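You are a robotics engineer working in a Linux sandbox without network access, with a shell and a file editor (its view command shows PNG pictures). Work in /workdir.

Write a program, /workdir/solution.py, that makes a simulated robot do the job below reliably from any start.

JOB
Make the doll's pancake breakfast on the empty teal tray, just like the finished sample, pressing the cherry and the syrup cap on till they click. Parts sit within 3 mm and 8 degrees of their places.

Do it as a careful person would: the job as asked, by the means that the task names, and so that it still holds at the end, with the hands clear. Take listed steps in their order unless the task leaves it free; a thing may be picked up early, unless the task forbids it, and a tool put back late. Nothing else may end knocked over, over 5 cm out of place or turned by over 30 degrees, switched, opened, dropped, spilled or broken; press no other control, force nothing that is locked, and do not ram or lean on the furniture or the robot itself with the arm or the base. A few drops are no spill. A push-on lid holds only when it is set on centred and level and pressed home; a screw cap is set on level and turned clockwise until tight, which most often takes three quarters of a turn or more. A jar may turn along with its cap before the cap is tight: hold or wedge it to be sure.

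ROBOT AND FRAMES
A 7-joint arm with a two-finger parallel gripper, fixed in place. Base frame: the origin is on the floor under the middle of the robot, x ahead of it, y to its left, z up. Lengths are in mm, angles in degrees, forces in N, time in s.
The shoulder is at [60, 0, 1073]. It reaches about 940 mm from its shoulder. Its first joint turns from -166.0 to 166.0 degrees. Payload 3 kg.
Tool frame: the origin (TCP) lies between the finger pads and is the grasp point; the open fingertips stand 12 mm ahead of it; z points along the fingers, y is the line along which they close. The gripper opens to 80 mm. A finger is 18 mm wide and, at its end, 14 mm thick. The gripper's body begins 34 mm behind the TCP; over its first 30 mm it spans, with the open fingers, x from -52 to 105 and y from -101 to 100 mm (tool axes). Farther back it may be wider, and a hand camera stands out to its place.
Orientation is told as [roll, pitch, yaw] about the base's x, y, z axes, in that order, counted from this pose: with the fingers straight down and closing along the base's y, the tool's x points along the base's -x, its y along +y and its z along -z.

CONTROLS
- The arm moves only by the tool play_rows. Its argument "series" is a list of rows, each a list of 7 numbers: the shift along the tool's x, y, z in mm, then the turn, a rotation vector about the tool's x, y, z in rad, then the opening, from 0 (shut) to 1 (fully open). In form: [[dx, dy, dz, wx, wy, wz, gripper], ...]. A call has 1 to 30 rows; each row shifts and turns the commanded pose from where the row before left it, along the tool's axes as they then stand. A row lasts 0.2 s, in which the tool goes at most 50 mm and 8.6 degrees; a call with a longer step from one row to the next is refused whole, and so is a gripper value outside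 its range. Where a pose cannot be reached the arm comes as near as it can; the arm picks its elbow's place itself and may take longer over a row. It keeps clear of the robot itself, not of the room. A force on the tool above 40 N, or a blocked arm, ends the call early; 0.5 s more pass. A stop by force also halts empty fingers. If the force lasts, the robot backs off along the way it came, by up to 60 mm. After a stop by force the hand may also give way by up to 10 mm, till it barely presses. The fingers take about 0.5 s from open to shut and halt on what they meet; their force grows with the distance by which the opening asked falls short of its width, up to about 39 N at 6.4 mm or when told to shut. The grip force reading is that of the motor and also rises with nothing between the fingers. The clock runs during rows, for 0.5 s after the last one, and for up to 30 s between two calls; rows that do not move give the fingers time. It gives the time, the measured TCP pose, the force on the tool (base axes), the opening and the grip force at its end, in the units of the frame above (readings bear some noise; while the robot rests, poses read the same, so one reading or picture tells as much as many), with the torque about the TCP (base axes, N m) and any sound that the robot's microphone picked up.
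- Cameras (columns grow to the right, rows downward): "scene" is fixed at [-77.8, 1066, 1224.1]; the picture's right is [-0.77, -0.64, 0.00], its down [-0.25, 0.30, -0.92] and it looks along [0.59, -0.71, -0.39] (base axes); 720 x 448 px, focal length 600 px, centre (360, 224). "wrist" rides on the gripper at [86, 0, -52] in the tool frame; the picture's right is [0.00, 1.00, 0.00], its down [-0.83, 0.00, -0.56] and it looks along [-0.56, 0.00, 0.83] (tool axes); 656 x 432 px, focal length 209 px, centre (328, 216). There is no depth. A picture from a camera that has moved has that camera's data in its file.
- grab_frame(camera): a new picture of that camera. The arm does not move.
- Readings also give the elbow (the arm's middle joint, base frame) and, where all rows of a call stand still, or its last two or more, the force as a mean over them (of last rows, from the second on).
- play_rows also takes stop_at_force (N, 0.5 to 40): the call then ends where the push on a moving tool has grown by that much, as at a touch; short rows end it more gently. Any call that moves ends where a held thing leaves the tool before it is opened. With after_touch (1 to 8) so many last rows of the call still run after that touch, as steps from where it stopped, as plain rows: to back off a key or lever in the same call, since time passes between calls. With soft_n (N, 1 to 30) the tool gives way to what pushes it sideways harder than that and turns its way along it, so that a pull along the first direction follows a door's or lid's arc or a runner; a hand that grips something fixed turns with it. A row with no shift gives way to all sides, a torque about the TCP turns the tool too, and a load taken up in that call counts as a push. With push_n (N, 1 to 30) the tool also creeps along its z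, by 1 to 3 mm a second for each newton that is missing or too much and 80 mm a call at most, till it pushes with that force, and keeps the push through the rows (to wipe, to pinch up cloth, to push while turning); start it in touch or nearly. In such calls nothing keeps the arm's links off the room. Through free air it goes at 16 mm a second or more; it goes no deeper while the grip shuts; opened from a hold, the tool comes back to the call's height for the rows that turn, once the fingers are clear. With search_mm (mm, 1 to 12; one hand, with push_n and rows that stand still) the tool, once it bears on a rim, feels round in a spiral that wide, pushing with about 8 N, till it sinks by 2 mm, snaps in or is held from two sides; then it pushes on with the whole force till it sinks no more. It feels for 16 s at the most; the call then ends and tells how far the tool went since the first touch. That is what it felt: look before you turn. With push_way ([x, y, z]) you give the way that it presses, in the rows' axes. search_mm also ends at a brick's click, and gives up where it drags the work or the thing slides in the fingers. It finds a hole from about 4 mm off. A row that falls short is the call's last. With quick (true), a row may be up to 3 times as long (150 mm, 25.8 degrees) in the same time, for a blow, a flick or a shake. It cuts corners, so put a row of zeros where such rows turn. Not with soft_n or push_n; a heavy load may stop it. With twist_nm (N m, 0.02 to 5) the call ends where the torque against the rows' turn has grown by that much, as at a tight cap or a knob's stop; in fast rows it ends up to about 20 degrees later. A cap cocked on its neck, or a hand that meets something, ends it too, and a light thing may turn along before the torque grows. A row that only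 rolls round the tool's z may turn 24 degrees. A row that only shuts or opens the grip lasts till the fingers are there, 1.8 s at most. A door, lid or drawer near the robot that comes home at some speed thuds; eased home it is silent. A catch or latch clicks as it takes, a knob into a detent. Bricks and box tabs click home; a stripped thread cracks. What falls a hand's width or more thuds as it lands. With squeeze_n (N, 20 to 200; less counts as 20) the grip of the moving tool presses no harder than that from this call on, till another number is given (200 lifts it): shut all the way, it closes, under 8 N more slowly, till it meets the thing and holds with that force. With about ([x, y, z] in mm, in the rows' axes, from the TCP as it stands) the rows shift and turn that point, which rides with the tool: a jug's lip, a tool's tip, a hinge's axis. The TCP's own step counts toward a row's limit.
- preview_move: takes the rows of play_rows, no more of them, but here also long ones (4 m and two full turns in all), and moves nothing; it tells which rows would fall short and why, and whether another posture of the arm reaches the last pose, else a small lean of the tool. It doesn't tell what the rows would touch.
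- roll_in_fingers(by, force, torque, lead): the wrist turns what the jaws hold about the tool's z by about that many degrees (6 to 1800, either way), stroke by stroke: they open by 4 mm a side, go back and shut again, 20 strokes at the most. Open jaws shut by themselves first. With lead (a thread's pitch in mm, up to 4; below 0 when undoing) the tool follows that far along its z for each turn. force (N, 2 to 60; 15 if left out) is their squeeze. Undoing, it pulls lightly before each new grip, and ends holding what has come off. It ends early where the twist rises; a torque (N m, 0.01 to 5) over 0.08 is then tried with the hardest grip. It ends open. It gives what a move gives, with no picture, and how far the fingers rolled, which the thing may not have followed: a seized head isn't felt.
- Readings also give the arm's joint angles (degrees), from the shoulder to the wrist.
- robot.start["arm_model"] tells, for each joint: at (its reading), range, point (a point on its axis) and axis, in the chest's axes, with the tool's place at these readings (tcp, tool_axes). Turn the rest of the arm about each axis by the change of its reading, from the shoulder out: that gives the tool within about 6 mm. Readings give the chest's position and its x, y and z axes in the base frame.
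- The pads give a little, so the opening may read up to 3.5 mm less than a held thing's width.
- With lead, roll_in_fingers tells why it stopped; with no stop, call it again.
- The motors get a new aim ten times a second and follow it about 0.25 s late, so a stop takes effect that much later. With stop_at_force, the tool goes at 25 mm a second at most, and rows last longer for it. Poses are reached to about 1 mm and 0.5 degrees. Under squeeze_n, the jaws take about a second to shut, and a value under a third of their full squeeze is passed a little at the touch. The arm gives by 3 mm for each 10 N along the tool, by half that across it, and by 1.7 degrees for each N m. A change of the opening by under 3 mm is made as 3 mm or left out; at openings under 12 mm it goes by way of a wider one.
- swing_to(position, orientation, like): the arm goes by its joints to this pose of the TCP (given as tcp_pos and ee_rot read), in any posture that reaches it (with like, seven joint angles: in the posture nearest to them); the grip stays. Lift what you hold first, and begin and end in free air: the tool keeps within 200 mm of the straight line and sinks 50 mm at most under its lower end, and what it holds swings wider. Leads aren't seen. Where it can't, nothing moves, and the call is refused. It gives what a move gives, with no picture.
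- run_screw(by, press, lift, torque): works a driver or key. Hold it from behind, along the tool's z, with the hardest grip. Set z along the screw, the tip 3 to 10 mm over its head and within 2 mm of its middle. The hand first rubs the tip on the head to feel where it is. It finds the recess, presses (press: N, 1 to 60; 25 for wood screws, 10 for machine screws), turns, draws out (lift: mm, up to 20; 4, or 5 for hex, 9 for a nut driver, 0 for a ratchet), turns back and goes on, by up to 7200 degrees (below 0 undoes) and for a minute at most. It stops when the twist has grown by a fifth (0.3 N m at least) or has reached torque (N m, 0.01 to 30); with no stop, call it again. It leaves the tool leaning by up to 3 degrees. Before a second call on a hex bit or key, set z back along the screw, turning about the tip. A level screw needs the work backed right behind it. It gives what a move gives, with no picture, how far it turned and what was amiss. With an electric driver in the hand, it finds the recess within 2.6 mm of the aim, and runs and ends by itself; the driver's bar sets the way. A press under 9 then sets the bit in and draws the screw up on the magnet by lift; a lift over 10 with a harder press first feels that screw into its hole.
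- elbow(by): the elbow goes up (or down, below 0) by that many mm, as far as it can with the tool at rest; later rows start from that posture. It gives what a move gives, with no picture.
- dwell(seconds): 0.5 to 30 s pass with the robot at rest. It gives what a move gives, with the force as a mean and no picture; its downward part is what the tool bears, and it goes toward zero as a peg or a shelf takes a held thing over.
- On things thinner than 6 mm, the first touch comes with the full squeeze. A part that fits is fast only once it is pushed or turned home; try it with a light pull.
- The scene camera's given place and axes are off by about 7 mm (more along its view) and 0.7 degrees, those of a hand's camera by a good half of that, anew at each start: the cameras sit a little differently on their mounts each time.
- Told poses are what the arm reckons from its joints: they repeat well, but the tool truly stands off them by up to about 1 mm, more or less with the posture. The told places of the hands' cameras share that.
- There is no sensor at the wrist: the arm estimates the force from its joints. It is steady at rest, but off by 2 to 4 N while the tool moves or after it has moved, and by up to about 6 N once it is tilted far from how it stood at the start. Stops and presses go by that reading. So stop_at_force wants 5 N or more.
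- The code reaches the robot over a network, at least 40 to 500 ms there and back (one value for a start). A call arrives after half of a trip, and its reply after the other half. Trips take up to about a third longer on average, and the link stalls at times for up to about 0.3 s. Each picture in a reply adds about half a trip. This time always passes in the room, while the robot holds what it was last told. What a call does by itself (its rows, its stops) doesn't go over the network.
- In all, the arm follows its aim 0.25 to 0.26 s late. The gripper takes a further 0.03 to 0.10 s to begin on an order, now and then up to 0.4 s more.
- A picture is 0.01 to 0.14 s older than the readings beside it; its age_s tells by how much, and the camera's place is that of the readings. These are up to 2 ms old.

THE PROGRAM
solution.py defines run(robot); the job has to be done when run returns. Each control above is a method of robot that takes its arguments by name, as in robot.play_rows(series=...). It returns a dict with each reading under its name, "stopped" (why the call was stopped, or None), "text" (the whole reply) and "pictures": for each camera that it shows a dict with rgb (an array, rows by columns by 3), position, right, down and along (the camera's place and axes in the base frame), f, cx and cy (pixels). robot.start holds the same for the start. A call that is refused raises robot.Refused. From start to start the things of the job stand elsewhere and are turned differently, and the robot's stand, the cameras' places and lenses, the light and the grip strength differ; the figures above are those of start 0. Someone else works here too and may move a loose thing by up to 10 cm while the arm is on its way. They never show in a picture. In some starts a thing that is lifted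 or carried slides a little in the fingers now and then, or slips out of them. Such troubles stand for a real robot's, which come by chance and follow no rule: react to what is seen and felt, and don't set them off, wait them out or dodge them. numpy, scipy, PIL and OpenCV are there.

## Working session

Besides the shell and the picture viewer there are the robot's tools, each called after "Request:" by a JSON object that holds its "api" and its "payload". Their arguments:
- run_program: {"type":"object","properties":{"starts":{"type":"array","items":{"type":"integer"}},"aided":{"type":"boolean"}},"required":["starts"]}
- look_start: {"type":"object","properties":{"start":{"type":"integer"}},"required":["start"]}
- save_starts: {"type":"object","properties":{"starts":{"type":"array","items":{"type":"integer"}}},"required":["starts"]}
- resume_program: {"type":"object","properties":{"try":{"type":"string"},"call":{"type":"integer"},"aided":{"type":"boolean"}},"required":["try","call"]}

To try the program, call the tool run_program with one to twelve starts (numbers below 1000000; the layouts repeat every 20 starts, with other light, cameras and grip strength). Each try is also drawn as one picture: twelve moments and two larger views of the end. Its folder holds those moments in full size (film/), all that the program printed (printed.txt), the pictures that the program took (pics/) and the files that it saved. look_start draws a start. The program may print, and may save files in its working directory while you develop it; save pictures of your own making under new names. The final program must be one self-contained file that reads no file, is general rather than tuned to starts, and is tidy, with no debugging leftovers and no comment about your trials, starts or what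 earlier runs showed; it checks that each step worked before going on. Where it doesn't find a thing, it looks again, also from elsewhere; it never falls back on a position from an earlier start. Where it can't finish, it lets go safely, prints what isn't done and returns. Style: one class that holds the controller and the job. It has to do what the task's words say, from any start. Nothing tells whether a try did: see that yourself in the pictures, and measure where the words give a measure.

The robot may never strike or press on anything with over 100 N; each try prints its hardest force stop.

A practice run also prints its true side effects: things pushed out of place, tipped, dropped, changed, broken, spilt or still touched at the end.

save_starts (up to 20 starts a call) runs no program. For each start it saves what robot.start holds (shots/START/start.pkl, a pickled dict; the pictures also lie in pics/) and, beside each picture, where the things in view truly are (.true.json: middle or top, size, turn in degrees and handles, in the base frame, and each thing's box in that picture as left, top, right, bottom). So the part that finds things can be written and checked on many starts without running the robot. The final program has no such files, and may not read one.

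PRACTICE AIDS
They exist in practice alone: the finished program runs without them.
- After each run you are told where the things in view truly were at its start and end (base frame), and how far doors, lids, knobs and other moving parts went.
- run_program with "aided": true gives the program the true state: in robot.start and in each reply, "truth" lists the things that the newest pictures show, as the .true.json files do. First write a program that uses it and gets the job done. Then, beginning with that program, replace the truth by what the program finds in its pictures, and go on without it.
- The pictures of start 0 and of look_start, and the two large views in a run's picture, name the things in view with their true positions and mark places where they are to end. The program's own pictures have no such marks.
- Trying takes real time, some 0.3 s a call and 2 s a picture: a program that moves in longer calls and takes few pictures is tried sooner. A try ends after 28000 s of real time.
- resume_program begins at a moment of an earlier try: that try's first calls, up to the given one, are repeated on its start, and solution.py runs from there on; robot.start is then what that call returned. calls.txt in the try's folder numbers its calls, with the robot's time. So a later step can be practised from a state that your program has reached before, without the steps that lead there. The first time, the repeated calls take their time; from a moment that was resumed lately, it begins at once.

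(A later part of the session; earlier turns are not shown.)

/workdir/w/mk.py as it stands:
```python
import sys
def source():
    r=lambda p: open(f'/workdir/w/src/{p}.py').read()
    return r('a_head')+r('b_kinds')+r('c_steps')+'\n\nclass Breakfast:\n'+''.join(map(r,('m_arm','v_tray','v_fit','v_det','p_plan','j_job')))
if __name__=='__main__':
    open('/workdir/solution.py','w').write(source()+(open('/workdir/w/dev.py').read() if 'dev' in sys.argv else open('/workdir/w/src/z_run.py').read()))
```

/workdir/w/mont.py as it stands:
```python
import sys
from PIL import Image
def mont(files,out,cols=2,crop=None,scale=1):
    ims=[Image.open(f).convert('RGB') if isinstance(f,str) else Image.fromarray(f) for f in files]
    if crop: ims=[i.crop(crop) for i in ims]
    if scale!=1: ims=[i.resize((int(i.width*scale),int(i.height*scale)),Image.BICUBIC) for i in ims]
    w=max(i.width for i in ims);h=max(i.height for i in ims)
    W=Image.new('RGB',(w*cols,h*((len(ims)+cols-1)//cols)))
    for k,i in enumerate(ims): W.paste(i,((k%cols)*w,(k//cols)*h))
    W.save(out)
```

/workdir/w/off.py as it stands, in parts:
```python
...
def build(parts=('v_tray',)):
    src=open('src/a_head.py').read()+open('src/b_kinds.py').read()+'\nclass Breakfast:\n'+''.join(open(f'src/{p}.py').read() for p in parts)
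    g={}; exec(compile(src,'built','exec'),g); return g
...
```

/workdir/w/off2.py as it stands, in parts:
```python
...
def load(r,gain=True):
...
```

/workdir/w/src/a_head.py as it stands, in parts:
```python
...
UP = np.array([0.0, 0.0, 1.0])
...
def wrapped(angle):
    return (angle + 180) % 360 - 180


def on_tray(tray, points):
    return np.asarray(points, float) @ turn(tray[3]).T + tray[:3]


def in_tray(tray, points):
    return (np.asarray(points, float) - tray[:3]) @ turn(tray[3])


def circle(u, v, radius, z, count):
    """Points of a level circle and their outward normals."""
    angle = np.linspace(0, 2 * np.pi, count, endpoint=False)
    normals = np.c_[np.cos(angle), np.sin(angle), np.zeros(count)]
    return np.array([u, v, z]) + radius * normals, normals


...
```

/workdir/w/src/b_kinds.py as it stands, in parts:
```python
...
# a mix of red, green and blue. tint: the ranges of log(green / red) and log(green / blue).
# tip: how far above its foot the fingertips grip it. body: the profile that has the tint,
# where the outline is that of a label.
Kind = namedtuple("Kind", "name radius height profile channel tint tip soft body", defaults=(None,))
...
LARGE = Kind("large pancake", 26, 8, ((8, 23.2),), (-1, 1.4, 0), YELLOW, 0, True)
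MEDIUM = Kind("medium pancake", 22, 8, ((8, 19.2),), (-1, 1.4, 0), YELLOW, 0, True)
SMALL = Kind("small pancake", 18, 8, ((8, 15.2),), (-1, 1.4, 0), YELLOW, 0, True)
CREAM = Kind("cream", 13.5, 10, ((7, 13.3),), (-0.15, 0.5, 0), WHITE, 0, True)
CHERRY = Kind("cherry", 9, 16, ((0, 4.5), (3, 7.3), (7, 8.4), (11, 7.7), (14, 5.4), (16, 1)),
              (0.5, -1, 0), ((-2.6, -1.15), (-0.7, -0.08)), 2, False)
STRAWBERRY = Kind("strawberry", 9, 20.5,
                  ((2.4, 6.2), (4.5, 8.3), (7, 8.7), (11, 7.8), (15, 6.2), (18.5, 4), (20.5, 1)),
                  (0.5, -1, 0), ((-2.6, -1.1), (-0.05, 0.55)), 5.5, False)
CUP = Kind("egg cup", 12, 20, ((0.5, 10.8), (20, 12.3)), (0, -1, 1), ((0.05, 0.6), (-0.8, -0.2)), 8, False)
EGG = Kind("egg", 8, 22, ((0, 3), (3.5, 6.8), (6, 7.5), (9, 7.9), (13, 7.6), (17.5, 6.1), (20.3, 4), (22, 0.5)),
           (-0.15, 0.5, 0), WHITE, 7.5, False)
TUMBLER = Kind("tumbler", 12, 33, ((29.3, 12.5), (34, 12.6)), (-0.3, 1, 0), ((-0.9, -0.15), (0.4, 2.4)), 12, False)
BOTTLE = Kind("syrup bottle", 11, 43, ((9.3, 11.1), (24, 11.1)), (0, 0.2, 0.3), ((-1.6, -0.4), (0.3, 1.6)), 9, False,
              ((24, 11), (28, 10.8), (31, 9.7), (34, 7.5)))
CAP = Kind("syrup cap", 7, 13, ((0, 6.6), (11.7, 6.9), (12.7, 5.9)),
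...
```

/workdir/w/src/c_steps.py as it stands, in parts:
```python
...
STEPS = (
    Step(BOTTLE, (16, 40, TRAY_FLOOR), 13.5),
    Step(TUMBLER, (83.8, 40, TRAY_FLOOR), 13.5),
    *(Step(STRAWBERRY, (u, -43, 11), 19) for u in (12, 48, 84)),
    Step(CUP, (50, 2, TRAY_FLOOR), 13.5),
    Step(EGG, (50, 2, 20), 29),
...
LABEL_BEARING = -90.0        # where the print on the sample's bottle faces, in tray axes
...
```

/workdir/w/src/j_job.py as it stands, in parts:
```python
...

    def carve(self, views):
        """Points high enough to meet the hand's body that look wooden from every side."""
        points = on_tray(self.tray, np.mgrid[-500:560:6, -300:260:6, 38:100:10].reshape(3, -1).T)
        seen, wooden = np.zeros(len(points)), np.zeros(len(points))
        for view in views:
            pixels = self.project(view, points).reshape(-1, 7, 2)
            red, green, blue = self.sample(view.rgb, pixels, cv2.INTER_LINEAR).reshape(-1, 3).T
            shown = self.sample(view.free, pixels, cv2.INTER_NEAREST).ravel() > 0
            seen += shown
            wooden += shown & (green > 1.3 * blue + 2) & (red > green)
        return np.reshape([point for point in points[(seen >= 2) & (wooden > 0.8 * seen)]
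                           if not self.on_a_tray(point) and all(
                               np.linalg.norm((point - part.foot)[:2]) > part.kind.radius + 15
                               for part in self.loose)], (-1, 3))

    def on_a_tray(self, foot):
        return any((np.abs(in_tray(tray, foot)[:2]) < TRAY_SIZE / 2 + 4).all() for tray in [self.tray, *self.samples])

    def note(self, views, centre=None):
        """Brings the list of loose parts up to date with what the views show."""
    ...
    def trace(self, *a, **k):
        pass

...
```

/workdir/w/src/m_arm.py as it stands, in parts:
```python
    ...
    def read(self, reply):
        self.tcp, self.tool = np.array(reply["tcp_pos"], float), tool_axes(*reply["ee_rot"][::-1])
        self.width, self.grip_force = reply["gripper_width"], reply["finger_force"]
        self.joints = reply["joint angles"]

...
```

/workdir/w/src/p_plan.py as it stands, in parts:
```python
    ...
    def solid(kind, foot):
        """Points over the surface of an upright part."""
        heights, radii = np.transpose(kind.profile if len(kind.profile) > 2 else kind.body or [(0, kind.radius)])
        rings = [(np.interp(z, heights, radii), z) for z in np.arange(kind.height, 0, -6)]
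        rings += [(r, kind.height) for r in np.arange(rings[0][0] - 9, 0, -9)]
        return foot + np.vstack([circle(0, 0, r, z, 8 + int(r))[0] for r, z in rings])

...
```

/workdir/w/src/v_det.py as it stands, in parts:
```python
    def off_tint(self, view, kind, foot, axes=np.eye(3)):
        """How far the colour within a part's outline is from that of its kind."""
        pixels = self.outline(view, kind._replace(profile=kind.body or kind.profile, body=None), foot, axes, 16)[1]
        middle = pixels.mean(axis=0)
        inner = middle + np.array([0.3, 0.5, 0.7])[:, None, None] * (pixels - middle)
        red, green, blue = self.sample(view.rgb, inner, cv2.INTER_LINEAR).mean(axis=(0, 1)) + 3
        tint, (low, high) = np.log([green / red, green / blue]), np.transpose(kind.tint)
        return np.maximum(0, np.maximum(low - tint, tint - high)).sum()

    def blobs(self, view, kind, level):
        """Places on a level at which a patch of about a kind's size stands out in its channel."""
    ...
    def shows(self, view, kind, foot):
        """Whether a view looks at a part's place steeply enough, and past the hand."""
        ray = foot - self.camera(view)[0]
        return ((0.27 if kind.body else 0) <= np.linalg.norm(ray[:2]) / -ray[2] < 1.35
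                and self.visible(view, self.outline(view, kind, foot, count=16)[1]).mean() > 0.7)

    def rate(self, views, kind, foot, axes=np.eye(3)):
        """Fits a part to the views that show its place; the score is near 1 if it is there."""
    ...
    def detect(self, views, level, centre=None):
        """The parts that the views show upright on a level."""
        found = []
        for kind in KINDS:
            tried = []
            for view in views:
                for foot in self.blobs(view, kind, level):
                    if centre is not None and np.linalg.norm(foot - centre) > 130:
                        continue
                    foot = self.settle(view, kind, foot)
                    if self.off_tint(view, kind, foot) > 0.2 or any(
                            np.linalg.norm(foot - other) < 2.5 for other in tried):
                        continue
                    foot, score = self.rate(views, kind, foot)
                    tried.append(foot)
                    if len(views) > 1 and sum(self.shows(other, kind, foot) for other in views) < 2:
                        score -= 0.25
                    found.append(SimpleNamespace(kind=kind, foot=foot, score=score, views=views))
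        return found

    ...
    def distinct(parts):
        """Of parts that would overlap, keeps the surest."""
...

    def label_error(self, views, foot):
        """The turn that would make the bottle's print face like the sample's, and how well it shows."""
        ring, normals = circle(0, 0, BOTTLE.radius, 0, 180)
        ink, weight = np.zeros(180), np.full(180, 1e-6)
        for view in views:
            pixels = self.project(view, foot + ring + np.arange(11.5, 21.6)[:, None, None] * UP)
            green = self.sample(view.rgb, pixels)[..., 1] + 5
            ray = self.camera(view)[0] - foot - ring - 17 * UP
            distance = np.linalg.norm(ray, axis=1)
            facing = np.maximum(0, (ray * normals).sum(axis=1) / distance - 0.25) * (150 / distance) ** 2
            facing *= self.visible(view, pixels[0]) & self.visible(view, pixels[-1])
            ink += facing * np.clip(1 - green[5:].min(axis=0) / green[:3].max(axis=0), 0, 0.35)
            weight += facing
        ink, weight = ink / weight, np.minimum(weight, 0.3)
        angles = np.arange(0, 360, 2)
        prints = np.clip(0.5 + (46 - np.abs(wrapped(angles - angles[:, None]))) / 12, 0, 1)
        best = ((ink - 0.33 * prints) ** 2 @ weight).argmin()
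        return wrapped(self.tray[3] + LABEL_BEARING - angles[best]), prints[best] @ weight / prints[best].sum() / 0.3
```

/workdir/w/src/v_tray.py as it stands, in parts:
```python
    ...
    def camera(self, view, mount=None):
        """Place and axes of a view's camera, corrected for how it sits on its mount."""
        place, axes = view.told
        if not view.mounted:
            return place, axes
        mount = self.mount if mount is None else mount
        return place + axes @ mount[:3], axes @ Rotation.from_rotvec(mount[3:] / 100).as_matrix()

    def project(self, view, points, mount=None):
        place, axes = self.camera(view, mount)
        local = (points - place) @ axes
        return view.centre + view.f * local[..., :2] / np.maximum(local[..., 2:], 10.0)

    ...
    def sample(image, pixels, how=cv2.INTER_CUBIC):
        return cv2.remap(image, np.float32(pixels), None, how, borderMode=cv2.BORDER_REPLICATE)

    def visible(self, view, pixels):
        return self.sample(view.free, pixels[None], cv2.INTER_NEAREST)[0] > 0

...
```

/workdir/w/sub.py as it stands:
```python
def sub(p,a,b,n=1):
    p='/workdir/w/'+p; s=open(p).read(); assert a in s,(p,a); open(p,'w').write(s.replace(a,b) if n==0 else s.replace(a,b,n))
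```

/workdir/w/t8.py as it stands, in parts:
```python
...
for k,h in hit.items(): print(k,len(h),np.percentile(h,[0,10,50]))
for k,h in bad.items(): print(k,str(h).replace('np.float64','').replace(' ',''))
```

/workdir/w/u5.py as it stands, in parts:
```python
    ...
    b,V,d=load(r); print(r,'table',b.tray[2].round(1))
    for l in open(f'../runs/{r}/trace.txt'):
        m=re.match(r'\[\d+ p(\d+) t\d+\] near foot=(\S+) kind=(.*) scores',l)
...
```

```bash
cd /workdir/runs; t(){ grep -B$2 -A$3 trouble 015_start$1/trace.txt | cut -c1-170 | head -$4; echo; }; m(){ awk -v a=$2 -v b=$3 '$1>=a && $1<=b' 015_start$1/moves.txt | cut -c1-260; echo; }; t 11 2 0 22; t 13 1 0 4; t 16 5 0 7; t 17 2 0 4; grep label 015_start19/trace.txt 015_start15/trace.txt 015_start20/trace.txt -h| grep -v "label error" | cut -c1-90; grep -h "40 N\|above" 015_start11/moves.txt | cut -c1-300
```

```text
[37 p18 t63] grasp kind=syrup bottle at=[467.9,134.3,759.9] score=0.76 room=12.97 att=(183.24,40)
[43 p20 t102] near foot=[468.4,134.1,759.9] kind=syrup bottle scores=(0.83,0.00)
[43 p20 t102] trouble text=the syrup bottle does not show clearly
--
[66 p30 t141] grasp kind=syrup bottle at=[467.9,134.2,760.0] score=0.76 room=18.17 att=(183.23,40)
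[71 p32 t174] near foot=[468.4,133.9,760.0] kind=syrup bottle scores=(0.75,0.00)
[71 p32 t174] trouble text=the syrup bottle does not show clearly
--
[94 p42 t213] grasp kind=syrup bottle at=[468.0,134.4,760.0] score=0.78 room=14.85 att=(178.25,40)
[99 p44 t247] near foot=[468.6,134.2,760.0] kind=syrup bottle scores=(0.83,0.00)
[99 p44 t247] trouble text=the syrup bottle does not show clearly
--
[122 p54 t286] labelfit n=10 e=(-172.48,0.02) true=-169.48
[122 p54 t286] grasp kind=syrup bottle at=[468.1,134.2,760.0] score=0.76 room=12.14 att=(178.22,40)
[126 p55 t322] trouble text=the arm was held up (fell short)

[88 p42 t261] near foot=[634.0,301.2,759.8] kind=syrup bottle scores=(0.00,0.00)
[88 p42 t261] trouble text=the syrup bottle does not show clearly
--
[141 p66 t423] near foot=[634.2,301.3,759.8] kind=syrup bottle scores=(0.00,0.00)

[338 p91 t686] near foot=[187.3,561.4,761.0] kind=cherry scores=(1.00,1.00)
[344 p92 t698] picked yaw=None foot=[-0.4,-0.0,14.1] seen=([2.8,-0.2,10.4],0.63) w=15.80 f=22.50
[347 p93 t703] hover step=cherry plan={cost=-9.13 room=2.10 lift=0 attitude=(126.39,0)} tray=[-0.1,0.3,-0.3,-0.0] marks=132 seen=([0.0,0.3,11.6],0.91) slide=-0.63
[349 p93 t709] down left=0.77 clicked=False
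[350 p93 t712] press left=-1.53 clicked=False
[351 p93 t715] trouble text=the arm was held up (fell short)
[376 p103 t760] survey cpu=26.47 n=1 samples=([-329.0,6.9,0.5]) clutter=174 loose=((syrup ca,1.00,[414,-12]))

[252 p69 t528] grasp kind=medium pancake at=[830.6,200.5,760.4] score=0.96 room=36.81 att=(169.56,10)
[258 p71 t539] near foot=[830.2,200.6,760.4] kind=medium pancake scores=(1.00,1.00)
[263 p71 t551] trouble text=the fingers missed the medium pancake

[38 p18 t64] labelfit n=10 e=(-81.01,0.01) true=-77.01
[50 p21 t116] labelfit n=13 e=(-67.01,0.98) true=-77.01
[63 p24 t136] labelfit n=1 e=(-5.01,0.82) true=-10.01
[63 p24 t136] trouble text=the bottle's label faces the wrong way
[65 p24 t139] labelfit n=1 e=(-5.01,0.82) true=-10.01
[76 p27 t152] labelfit n=4 e=(-3.01,0.98) true=-10.01
[89 p30 t166] labelfit n=1 e=(-3.01,0.81) true=-7.01
[37 p18 t78] labelfit n=10 e=(-127.22,0.04) true=-125.22
[48 p21 t135] labelfit n=13 e=(-33.22,0.16) true=-125.22
[60 p24 t162] labelfit n=1 e=(-79.22,0.12) true=-79.22
[62 p25 t169] labelfit n=2 e=(-79.22,0.12) true=-79.22
[64 p26 t174] labelfit n=3 e=(-81.22,0.96) true=-79.22
[64 p26 t174] trouble text=the bottle's label faces the wrong way
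[66 p26 t178] labelfit n=3 e=(-81.22,0.96) true=-79.22
[76 p29 t198] labelfit n=6 e=(-79.22,0.99) true=-79.22
[88 p32 t221] labelfit n=1 e=(0.78,0.87) true=-0.22
[37 p18 t63] labelfit n=10 e=(-113.01,0.47) true=-120.01
[48 p21 t112] labelfit n=13 e=(-113.01,0.92) true=-120.01
[60 p24 t131] labelfit n=1 e=(-5.01,0.86) true=-7.01
[60 p24 t131] trouble text=the bottle's label faces the wrong way
[62 p24 t135] labelfit n=1 e=(-5.01,0.86) true=-7.01
[72 p27 t149] labelfit n=4 e=(-5.01,0.99) true=-7.01
[84 p30 t164] labelfit n=1 e=(-1.01,0.87) true=-2.01
357 3 None 704.0 [438.4, 328.4, 772.2] [-0.1, -0.2, 126.1] [-0.3, 1.6, -1.0] 41.1 0.0 q -5.0  stopped in row 1: the force on the tool passed its limit at 40 N (the readings are from after the stop); the commanded pose is now the measured one  [] 
```

```bash
cd /workdir/runs; m(){ awk -v a=$2 -v b=$3 '$1>=a && $1<=b' 015_start$1/moves.txt | sed 's/the force on the tool changed by as much as was asked; the commanded pose now lies on the/TOUCH/; s/; the commanded.*one//' | cut -c1-230; echo; }; m 11 123 127; m 11 354 360; m 16 348 356; m 17 258 265; grep -A3 "^\[35[0-9]" 015_start11/trace.txt | cut -c1-150| head -3; grep "grasp kind=syrup b" 015_start13/trace.txt | head -2;  grep -h "\] down\|\] press" 015_start*/trace.txt | sed 's/.*\] //' | grep "press" | sort | uniq | tr '\n' ';'
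```

```text
123 21 None 318.8 [436.9, 195.1, 879.9] [0.0, 39.8, 178.3] [-0.8, 1.4, -0.9] 33.0 0.0 q -81.3  None  [] 
125 5 None 320.6 [467.6, 134.3, 880.1] [-0.2, 40.2, 177.9] [-1.5, 1.2, -0.5] 33.0 0.0 q -77.2  None  [] 
126 3 None 321.8 [467.7, 135.1, 871.3] [0.0, 39.7, 178.2] [-1.4, 2.3, -0.8] 33.0 0.0 q -63.1  None ['out of reach, approached as far as the arm can: row 1 (row 1: joint 6 at its end (1 is at the shoulder); short by 17.0 mm and 0.0
127 3 None 323.0 [467.7, 135.1, 871.2] [0.0, 39.7, 178.1] [-1.4, 2.3, -0.9] 41.1 0.0 q -63.2  None  [] 

354 3 None 699.4 [439.7, 328.9, 786.2] [0.1, 0.2, 126.1] [-0.4, 1.8, -2.1] 47.1 0.0 q -6.3  None  [] 
355 4 6.0 700.8 [439.6, 329.1, 777.8] [0.1, 0.2, 126.1] [0.8, 1.3, -2.2] 47.1 0.1 q -5.9  None  [] 
356 11 5 703.1 [439.3, 328.9, 772.1] [-0.1, -0.2, 126.1] [-0.1, 0.8, -0.7] 47.1 0.1 q -5.0  stopped in row 9: TOUCH row's line, as far along as the tool got  [] 
357 3 None 704.0 [438.4, 328.4, 772.2] [-0.1, -0.2, 126.1] [-0.3, 1.6, -1.0] 41.1 0.0 q -5.0  stopped in row 1: the force on the tool passed its limit at 40 N (the readings are from after the stop)  [] 
358 3 None 705.6 [438.5, 328.5, 772.3] [-0.1, -0.2, 126.1] [-0.3, 1.8, -1.1] 30.3 5.0 q -5.0  None  [] 
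360 8 None 708.2 [438.8, 328.3, 865.7] [0.1, 0.2, 126.0] [-1.2, 2.2, -2.0] 30.3 4.2 q -7.1  None  [] | small pancake [-1.1,0.2,7.7] tilt 1 yaw 49.0

348 4 None 705.7 [378.1, 583.6, 859.4] [-0.2, 0.0, 126.4] [1.4, -0.2, -0.4] 15.8 22.8 q 10.8  None  [] | cherry [-0.4,-0.1,5.4] tilt 5 yaw -121.0
349 12 6.0 709.0 [378.4, 583.3, 846.5] [0.2, -0.1, 126.4] [2.5, 1.5, 3.1] 15.8 23.1 q 10.8  None  [] | cherry [-0.8,-0.1,5.5] tilt 6 yaw -121.0
350 11 12 711.9 [378.6, 583.9, 844.2] [-0.2, -0.3, 126.3] [1.9, 0.8, 1.3] 15.8 22.7 q 10.8  stopped in row 10: TOUCH row's line, as far along as the tool got  [] | cherry [-0.4,0.4,5.2] tilt 7 yaw -121.0
351 10 20 714.8 [378.4, 584.3, 843.0] [-0.2, 0.0, 126.2] [1.3, -1.2, 12.4] 15.5 22.4 q 10.6  None  [] | cherry [-0.2,-0.9,5.0] tilt 10 yaw -121.0
352 3 None 716.4 [377.6, 583.2, 859.1] [0.3, -0.1, 126.7] [2.9, 1.8, -0.1] 15.5 22.2 q 11.4  None  [] | cherry [-1.0,-0.0,4.1] tilt 11 yaw -121.0
353 30 6.0 719.8 [378.3, 583.2, 844.6] [0.3, -0.1, 126.7] [0.0, 1.6, -0.4] 15.5 22.6 q 11.2  stopped in row 13: TOUCH row's line, as far along as the tool got  [] | cherry [-0.8,-0.3,4.6] tilt 11 yaw -121.0
354 30 6.0 721.5 [378.5, 583.6, 844.1] [-0.2, 0.0, 126.7] [0.6, 1.2, 1.8] 15.5 22.5 q 11.1  stopped in row 4: TOUCH row's line, as far along as the tool got  [] | cherry [-0.6,0.2,4.1] tilt 10 yaw -121.0
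355 3 None 723.2 [378.5, 583.6, 844.2] [-0.2, 0.0, 126.7] [0.7, 1.4, 1.0] 23.5 0.1 q 11.1  None  [] 
356 3 None 724.7 [377.6, 583.3, 880.6] [-0.2, 0.0, 126.2] [1.0, 1.8, -0.5] 23.5 0.2 q 11.9  None  [] 

259 3 None 542.6 [830.8, 200.6, 788.2] [-0.1, 10.0, 169.6] [-0.7, 1.0, 0.7] 54.1 0.0 q 19.5  None  [] 
260 5 6.0 544.6 [830.9, 200.6, 778.8] [-0.1, 10.0, 169.6] [-0.8, 0.4, 1.7] 54.1 0.0 q 19.3  None  [] 
261 10 5 547.5 [831.0, 200.7, 773.8] [-0.1, 10.0, 169.6] [-0.5, 0.3, 2.6] 54.1 0.0 q 19.2  stopped in row 10: TOUCH row's line, as far along as the tool got  [] 
262 3 None 549.5 [831.0, 200.5, 773.9] [-0.1, 10.0, 169.6] [-0.4, 0.4, 2.4] 30.9 21.6 q 19.2  stopped in row 2: the held thing left the tool  [] 
263 3 None 550.9 [831.0, 200.6, 774.0] [-0.1, 10.0, 169.6] [-0.4, 0.4, 2.3] 35.6 0.0 q 19.2  stopped in row 3: the held thing left the tool  [] 
264 3 None 552.6 [831.0, 200.6, 774.1] [-0.1, 10.0, 169.6] [-0.4, 0.4, 2.4] 43.9 0.1 q 19.2  None  [] 
265 5 None 554.6 [830.7, 200.5, 880.4] [-0.1, 10.0, 169.6] [-0.4, 1.0, -0.3] 43.9 0.0 q 21.7  None  [] 

[353 p107 t696] near foot=[439.4,329.3,760.7] kind=small pancake scores=(1.00,1.00)
[359 p108 t706] picked yaw=None foot=[-0.1,-0.0,12.2] seen=([0.1,-0.3,10.2],1.00) w=30.30 f=5.00
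[362 p109 t711] hover step=small pancake plan={cost=-8.28 room=2.20 lift=2.00 attitude=(143.63,0)} tray=[-0.2,-0.1,-0.0,-0.1] marks=139 seen=([2.5,-0.
[82 p40 t217] grasp kind=syrup bottle at=[634.0,301.2,759.8] score=0.61 room=11.64 att=(-17.31,40)
[135 p64 t378] grasp kind=syrup bottle at=[634.2,301.3,759.8] score=0.63 room=11.52 att=(-17.31,40)
press left=-1.53 clicked=False;press left=0.14 clicked=True;press left=0.28 clicked=True;press left=0.59 clicked=True;press left=0.77 clicked=True;press left=1.21 clicked=True;press left=1.32 clicked=True;press left=1.58 clicked=True;press left=1.61 clicked=True;
```

```bash
cd /workdir/w; cat > u8.py <<'E'
from off2 import *
import re,sys
prof=[];DATA=[]
for r in sorted(x.split('/')[-1] for x in glob.glob('../runs/01[15]_*')):
    b,V,d=load(r)
    for l in open(f'../runs/{r}/trace.txt'):
        m=re.match(r'\[\d+ p(\d+) t\d+\] label error',l)
        if not m: continue
        v=V(int(m[1])-1); T=[t for t in v.meta['truth'] if 'bottle' in t['name']][0]; true=wrapped(b.tray[3]-T['yaw'])
        foot,_=b.rate([v],BOTTLE,on_tray(b.tray,STEPS[0].seat)); foot,_=b.rate([v],BOTTLE,foot)
        if abs(true)>25: continue
        DATA.append((r,b,v,foot,true))
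        a=np.radians(T['yaw']-90+np.arange(-80,80,1.)); P=foot+np.stack(np.broadcast_arrays(11.1*np.cos(a)[None],11.1*np.sin(a)[None],np.arange(26,7,-.25)[:,None]),-1)
        im=b.sample(v.rgb,b.project(v,P)); im=np.uint8(255*np.clip(im/im[10:60,40:120].max(),0,1)); im[::3,80]=(0,255,0); im[::3,34]=im[::3,126]=(0,255,255)
        cv2.putText(im,f'{r[9:]} {b.label_error([v],foot)[0]-true:.0f}',(2,12),0,.4,(255,255,0)); prof.append(im)
if __name__=='__main__': mont(prof,'a.png',4,scale=2)
E
python u8.py; cd ../runs; grep -h "^[0-9]* [0-9]* 5 " 01[15]_*/moves.txt | grep "0\.[0-9], -\?0\.[0-9], " | sed 's/.*\[[-0-9.]*, [-0-9.]*, \(7[0-9.]*\)\] \[.*/\1/' | sort -n | uniq -c | tr '\n' ' '; grep -A6 "missed" 015_start17/trace.txt | cut -c1-150 | grep -v survey
```

```text
      2 70.8       1 71.2       1 71.8       1 72.0       1 72.5       1 72.9       1 73.0       1 73.3       1 73.4       1 74.8       1 75.5       1 76.1       1 77.3       1 77.7       1 77.8       1 78.6       1 79.4       1 79.8       1 771.5       1 771.6       1 771.7       5 771.8       5 771.9       2 772.0       8 772.1      10 772.2      10 772.3      11 772.4       6 772.5       5 772.6       5 772.7       3 772.8       1 773.0       1 773.8       1 774.1       1 775.2 [263 p71 t551] trouble text=the fingers missed the medium pancake
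[286 p81 t596] grasp kind=medium pancake at=[830.6,200.4,760.4] score=0.99 room=36.95 att=(169.56,10)
[292 p83 t636] near foot=[830.1,200.4,760.5] kind=medium pancake scores=(1.00,1.00)
[298 p84 t647] picked yaw=None foot=[-1.9,-0.0,13.6] seen=([-1.2,-0.0,12.6],1.00) w=36.10 f=5.90
[301 p85 t656] hover step=medium pancake plan={cost=-10.56 room=3.82 lift=0.00 attitude=(152.76,10)} tray=[-0.4,-0.3,-0.2,0.0] marks=161 seen=([-1.4,0
[304 p85 t667] down left=-0.00 clicked=False
```

View /workdir/w/a.png

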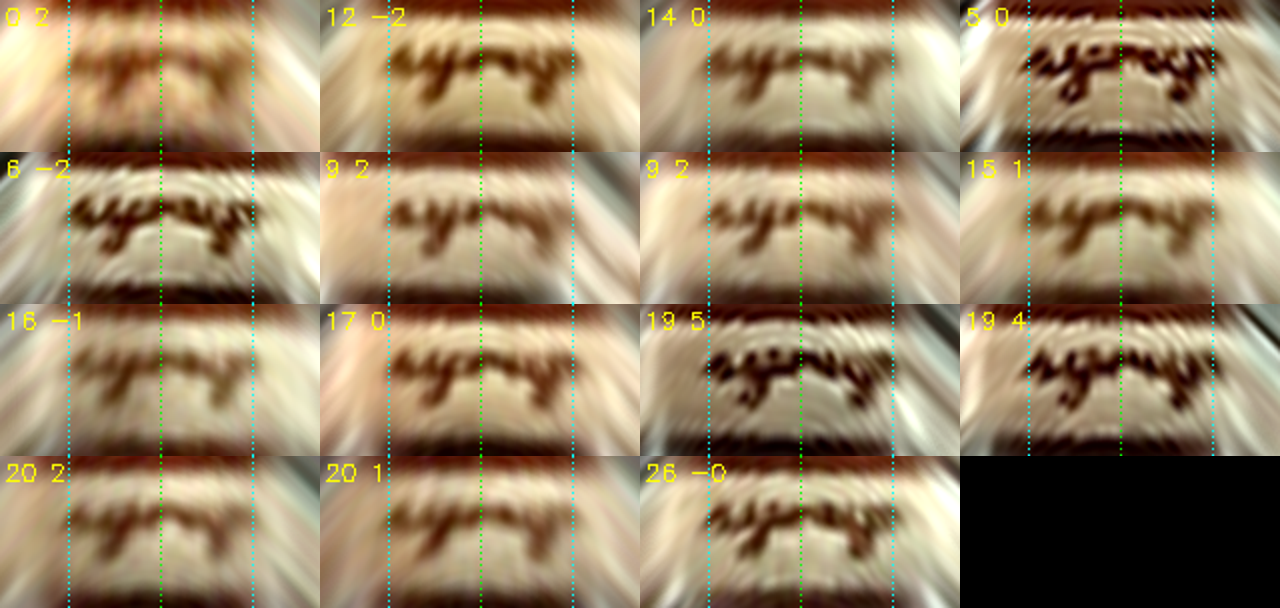

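```bash
cd /workdir/w; cat > u9.py <<'E'
from off2 import *
import re,sys
ims=[]
for r in sys.argv[1:]:
    b,V,d=load(r)
    p=[int(re.match(r'\[\d+ p(\d+)',l)[1]) for l in open(f'../runs/{r}/trace.txt') if '] survey' in l][0]
    views=[V(i) for i in range(p-10,p)]
    NAMES={'large foam pancake':LARGE,'medium foam pancake':MEDIUM,'small foam pancake':SMALL,'foam cream swirl':CREAM,'toy strawberry':STRAWBERRY,'doll egg cup':CUP,'toy egg':EGG,'toy juice tumbler':TUMBLER,'toy syrup bottle':BOTTLE,'toy cherry':CHERRY}
    b.loose=[SimpleNamespace(kind=NAMES[t['name']],foot=np.r_[t['centre'][:2],760.]) for t in d['truth0'] if t['name'] in NAMES]
    c=b.carve(views)
    U,W=np.meshgrid(np.arange(-500,560,1.7),np.arange(260,-300,-1.7)); P=on_tray(b.tray,np.dstack([U,W,0*U]))
    best=np.full(U.shape,1e9); im=np.zeros(U.shape+(3,))
    for v in views:
        px=b.project(v,P); ok=b.sample(v.free,px,cv2.INTER_NEAREST)>0; dist=np.abs(np.linalg.norm((P-b.camera(v)[0])[...,:2],axis=2)-70)+1e6*~ok
        m=dist<best; im[m]=b.sample(v.rgb,px)[m]; best=np.minimum(best,dist)
    im=np.uint8(np.clip(im,0,255)*.8)
    for q in sorted(in_tray(b.tray,c),key=lambda q:q[2]): cv2.circle(im,(int((q[0]+500)/1.7),int((260-q[1])/1.7)),1,(0,int(255*(q[2]-30)/70),255),-1)
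    ims.append(im); print(r,len(c))
mont(ims,'a.png',2)
E
python u9.py 015_start{11,13,16,19} 011_start{14,0}
```

```text
015_start11 75
015_start13 74
015_start16 178
015_start19 80
011_start14 98
011_start0 33
```

View /workdir/w/a.png

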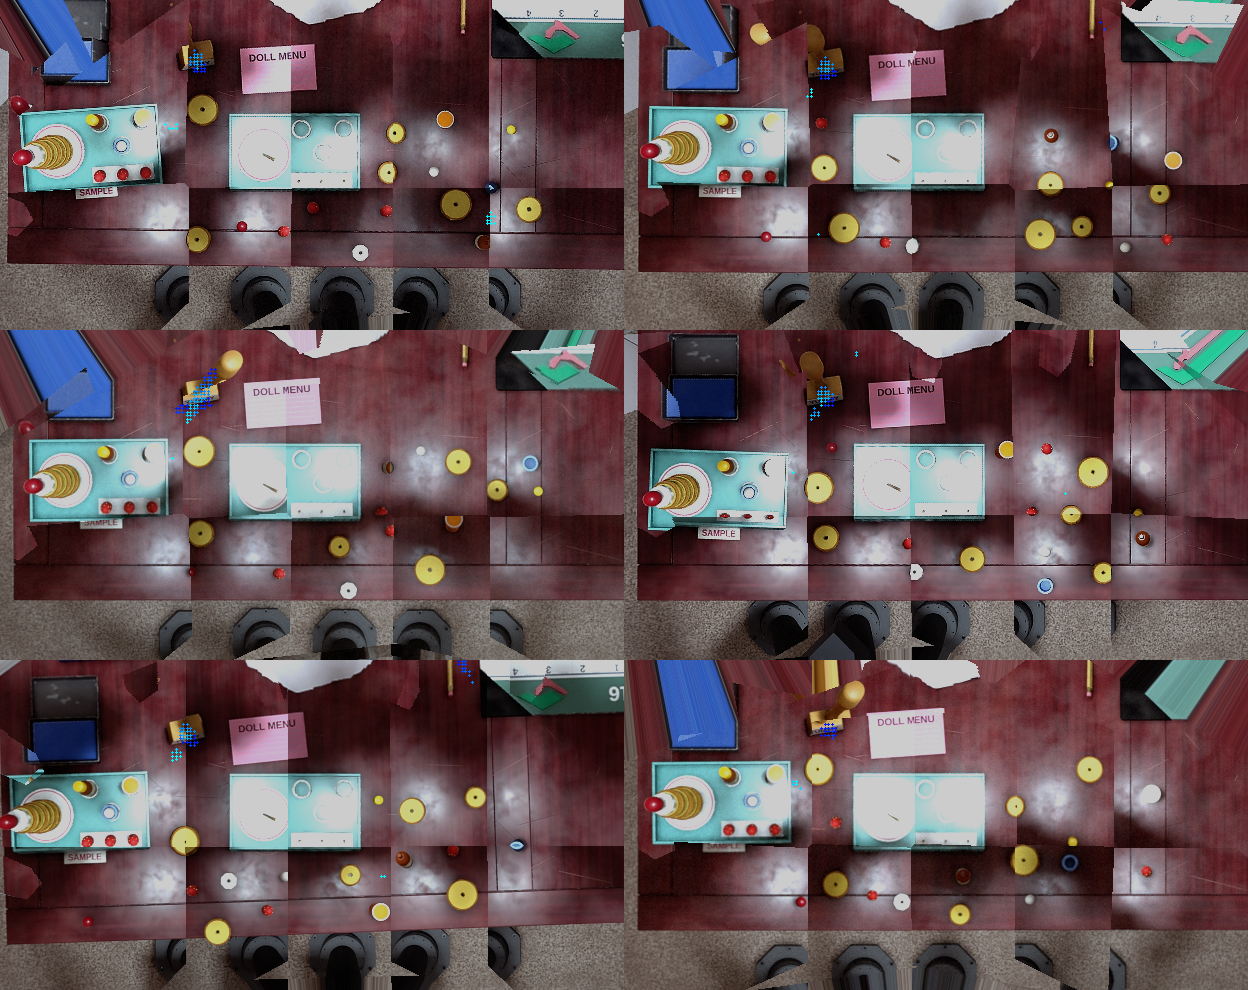

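```bash
cd /workdir/w; python - <<'E'
from sub import sub
s=open('src/j_job.py').read(); a=s.index('    def carve('); b=s.index('    def on_a_tray(')
s=s[:a]+'''    def carve(self, views):
        """Points high enough to meet the hand's body that look wooden from every side."""
        points = on_tray(self.tray, np.mgrid[-500:560:6, -300:260:6, 38:90:10].reshape(3, -1).T)
        things = [(part.kind, part.foot) for part in self.loose]
        things += [(step.kind, on_tray(sample, step.seat)) for sample in self.samples for step in STEPS]
        things += [(step.kind, on_tray(self.tray, step.seat)) for step in self.placed]
        seen, wooden = np.zeros(len(points)), np.zeros(len(points))
        for view in views:
            free, pixels = view.free.copy(), self.project(view, points).reshape(-1, 6, 2)
            for kind, foot in things:
                ends = np.vstack([circle(0, 0, kind.radius + 3, z, 12)[0] for z in (0, kind.height + 2)])
                cv2.fillConvexPoly(free, cv2.convexHull(np.int32(self.project(view, foot + ends))), 0)
            red, green, blue = self.sample(view.rgb, pixels, cv2.INTER_LINEAR).reshape(-1, 3).T
            shown = self.sample(free, pixels, cv2.INTER_NEAREST).ravel() > 0
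            seen += shown
            wooden += shown & (green > 1.3 * blue + 2) & (red > 1.1 * green)
        return points[(seen >= 2) & (wooden > 0.8 * seen)]

'''+s[b:]
open('src/j_job.py','w').write(s)
s=open('src/v_det.py').read(); a=s.index('    def label_error(')
s=s[:a]+'''    def label_error(self, views, foot):
        """The turn that would make the bottle's print face like the sample's, and how well it shows."""
        angles = np.arange(360)
        ring, normals = circle(0, 0, BOTTLE.radius, 0, len(angles))
        ink, weight = np.zeros((2, len(angles))), np.full(len(angles), 1e-6)
        for view in views:
            pixels = self.project(view, foot + ring + np.arange(11.5, 23)[:, None, None] * UP)
            green = self.sample(view.rgb, pixels)[..., 1] + 5
            dark = 1 - green / np.percentile(green, 75, axis=0)
            ray = self.camera(view)[0] - foot - ring - 17 * UP
            distance = np.linalg.norm(ray, axis=1)
            facing = np.maximum(0, (ray * normals).sum(axis=1) / distance - 0.25) * (150 / distance) ** 2
            facing *= self.visible(view, pixels[0]) & self.visible(view, pixels[-1])
            ink += facing * np.clip([dark[6:10].mean(axis=0), dark[2:5].mean(axis=0)], 0, 0.3)
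            weight += facing
        ink, weight = ink / weight, np.minimum(weight, 0.3)
        # The word "syrup": its line of letters, and below that the tails of the y and the p.
        offsets = wrapped(angles - angles[:, None])
        line = np.clip((52 - np.abs(offsets)) / 12, 0, 1)
        tails = sum(np.exp(-((offsets - at) / 8) ** 2) for at in (-24, 30))
        best = (((ink[0] - 0.25 * line) ** 2 + (ink[1] - 0.25 * tails) ** 2) @ weight).argmin()
        return wrapped(self.tray[3] + LABEL_BEARING - best), line[best] @ weight / line[best].sum() / 0.3
'''
open('src/v_det.py','w').write(s)
E
python u9.py 015_start{11,13,16,19} 011_start{14,0} | tr '\n' ' '
cat > u10.py <<'E'
from u8 import *
print([(r[9:],round(b.label_error([v],foot)[0]-true)) for r,b,v,foot,true in DATA])
for r in sorted(x.split('/')[-1] for x in glob.glob('../runs/01[15]_*')):
    b,V,d=load(r)
    p=[int(re.match(r'\[\d+ p(\d+)',l)[1]) for l in open(f'../runs/{r}/trace.txt') if '] survey' in l][0]
    views=[V(i) for i in range(p-10,p)]; T=[t for t in d['truth0'] if 'bottle' in t['name']][0]; foot=np.r_[T['centre'][:2],b.tray[2]]
    G['KINDS']=(BOTTLE,); F=b.distinct(b.detect(views,b.tray[2])); f,s=b.rate(views,BOTTLE,foot)
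    e=b.label_error(views,f)
    print(r,'rate',round(s,2),[(round(b.rate([v],BOTTLE,f)[1],2),round(min([np.linalg.norm(q-foot) for q in b.blobs(v,BOTTLE,b.tray[2])]+[99]))) for v in views if b.shows(v,BOTTLE,f)],'det',[(round(np.linalg.norm(x.foot-foot)),round(x.score,2)) for x in F],'label',round(wrapped(e[0]-b.tray[3]+T['yaw'])),round(e[1],2))
E
python u10.py | sed 's/np.float64//g; s/[()]//g'
```

```text
015_start11 58 015_start13 69 015_start16 170 015_start19 78 011_start14 89 011_start0 23 ['0', 0, '12', -1, '14', 0, '5', 0, '6', -1, '9', 0, '9', 0, '15', 0, '16', -1, '17', -1, '19', 1, '19', 1, '20', 1, '20', 1, '26', 0]
011_start0 rate 0.72 [0.73, 54, 0.75, 53, 0.67, 9] det [1, 0.72] label 1 0.54
011_start12 rate 0.75 [0.9, 73, 0.79, 72, 0.65, 73, 0.85, 10] det [1, 0.75] label -3 0.38
011_start14 rate 0.68 [0.85, 12, 0.83, 87, 0.62, 57, 0.81, 10, 0.77, 88, 0.81, 79] det [1, 0.67] label -2 0.27
011_start5 rate 0.79 [0.81, 8, 0.83, 9, 0.77, 46, 0.96, 12, 0.85, 12, 0.88, 52, 0.77, 10] det [1, 0.79] label 4 0.68
011_start6 rate 0.79 [0.77, 9, 0.83, 44, 0.79, 76, 0.85, 9, 0.9, 10] det [0, 0.79] label -2 0.67
011_start9 rate 0.74 [0.81, 81, 0.69, 96, 0.81, 10] det [1, 0.74] label 2 0.36
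015_start11 rate 0.76 [0.85, 10, 0.83, 63, 0.67, 65] det [0, 0.76] label -6 0.03
015_start13 rate 0.66 [0.77, 74, 0.73, 99, 0.83, 74] det [] label 128 0.03
015_start15 rate 0.77 [0.88, 13, 0.89, 11, 0.73, 99, 0.77, 9, 0.83, 11] det [1, 0.75] label 39 0.0
015_start16 rate 0.68 [0.79, 11, 0.88, 63, 0.81, 54, 0.73, 56, 0.73, 62, 0.77, 62] det [0, 0.68] label 1 0.2
015_start17 rate 0.79 [0.88, 10, 0.83, 61, 0.65, 65, 0.78, 35, 0.75, 54, 0.88, 9] det [0, 0.79] label 0 0.43
015_start19 rate 0.86 [0.92, 11, 0.88, 11, 0.85, 11, 0.88, 10] det [0, 0.86] label 0 0.01
015_start20 rate 0.76 [0.67, 56, 0.79, 54, 0.81, 9] det [0, 0.76] label 0 0.44
015_start26 rate 0.8 [0.85, 10, 0.81, 61, 0.75, 74, 0.88, 9, 0.88, 11] det [0, 0.8] label -1 0.67
```

```bash
cd /workdir/w; python - <<'E'
from sub import sub
sub('src/b_kinds.py','''BOTTLE = Kind("syrup bottle", 11, 43, ((9.3, 11.1), (24, 11.1)), (0, 0.2, 0.3), ((-1.6, -0.4), (0.3, 1.6)), 9, False,
              ((24, 11), (28, 10.8), (31, 9.7), (34, 7.5)))''','''GLASS = Kind("syrup bottle", 11, 43, ((24, 11), (28, 10.8), (31, 9.7), (34, 7.5)),
             (0, 1.3, -1.3), ((-1.6, -0.4), (0.3, 1.6)), 9, False)
BOTTLE = GLASS._replace(profile=((9.3, 11.1), (24, 11.1)), channel=(0, 0.2, 0.3), body=GLASS)''')
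sub('src/b_kinds.py','''body: the profile that has the tint,
# where the outline is that of a label.''','''body: the coloured piece of a part
# whose outline is that of its label.''')
sub('src/v_det.py','kind._replace(profile=kind.body or kind.profile, body=None)','kind.body or kind')
sub('src/v_det.py','self.blobs(view, kind, level)','self.blobs(view, kind.body or kind, level)')
sub('src/p_plan.py','''        heights, radii = np.transpose(kind.profile if len(kind.profile) > 2 else kind.body or [(0, kind.radius)])''','''        profile = (kind.body or kind).profile
        heights, radii = np.transpose(profile if len(profile) > 2 else [(0, kind.radius)])''')
E
sed -i 's/b.blobs(v,BOTTLE,/b.blobs(v,GLASS,/' u10.py; python u10.py | sed 's/np.float64//g; s/[()]//g' | tail -14 | cut -c1-130; cd ../runs; for r in 01[15]_*; do echo $r $(grep -m1 "\] survey" $r/trace.txt | sed 's/.* n=\([0-9]*\).*/\1/') $(grep -m1 "\] survey" $r/trace.txt | grep -o "([a-z ]*,0\.[0-6][0-9]" | tr -d '(\n'); done
```

```text
011_start0 rate 0.72 [0.73, 1, 0.75, 1, 0.67, 15] det [0, 0.74] label 1 0.54
011_start12 rate 0.75 [0.9, 2, 0.79, 1, 0.65, 1, 0.85, 0] det [1, 0.75] label -3 0.38
011_start14 rate 0.68 [0.85, 2, 0.83, 3, 0.62, 1, 0.81, 4, 0.77, 1, 0.81, 2] det [1, 0.67] label -2 0.27
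011_start5 rate 0.79 [0.81, 1, 0.83, 2, 0.77, 2, 0.96, 3, 0.85, 1, 0.88, 1, 0.77, 1] det [1, 0.79] label 4 0.68
011_start6 rate 0.79 [0.77, 1, 0.83, 2, 0.79, 3, 0.85, 1, 0.9, 2] det [0, 0.79] label -2 0.67
011_start9 rate 0.74 [0.81, 2, 0.69, 2, 0.81, 0] det [1, 0.74] label 2 0.36
015_start11 rate 0.76 [0.85, 1, 0.83, 1, 0.67, 2] det [0, 0.76] label -6 0.03
015_start13 rate 0.66 [0.77, 2, 0.73, 1, 0.83, 4] det [1, 0.65] label 128 0.03
015_start15 rate 0.77 [0.88, 3, 0.89, 19, 0.73, 4, 0.77, 6, 0.83, 3] det [1, 0.75] label 39 0.0
015_start16 rate 0.68 [0.79, 2, 0.88, 1, 0.81, 0, 0.73, 2, 0.73, 2, 0.77, 2] det [0, 0.68] label 1 0.2
015_start17 rate 0.79 [0.88, 1, 0.83, 11, 0.65, 1, 0.78, 2, 0.75, 3, 0.88, 2] det [0, 0.79] label 0 0.43
015_start19 rate 0.86 [0.92, 1, 0.88, 3, 0.85, 6, 0.88, 0] det [0, 0.86] label 0 0.01
015_start20 rate 0.76 [0.67, 2, 0.79, 2, 0.81, 14] det [0, 0.76] label 0 0.44
015_start26 rate 0.8 [0.85, 1, 0.81, 2, 0.75, 3, 0.88, 1, 0.88, 2] det [0, 0.8] label -1 0.67
011_start0 16 strawber,0.69strawber,0.67tumbler,0.65
011_start12 16 strawber,0.68strawber,0.64
011_start14 16 tumbler,0.68strawber,0.61
011_start5 16
011_start6 17 egg,0.46
011_start9 16 strawber,0.60
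015_start11 16 strawber,0.69egg,0.67small pa,0.62tumbler,0.58
015_start13 15 tumbler,0.69cherry,0.68strawber,0.65strawber,0.51
015_start15 16
015_start16 16 syrup bo,0.68strawber,0.68strawber,0.67tumbler,0.64
015_start17 16 tumbler,0.66strawber,0.65
015_start19 16 egg,0.68tumbler,0.64
015_start20 16 strawber,0.65
015_start26 16 tumbler,0.69
```

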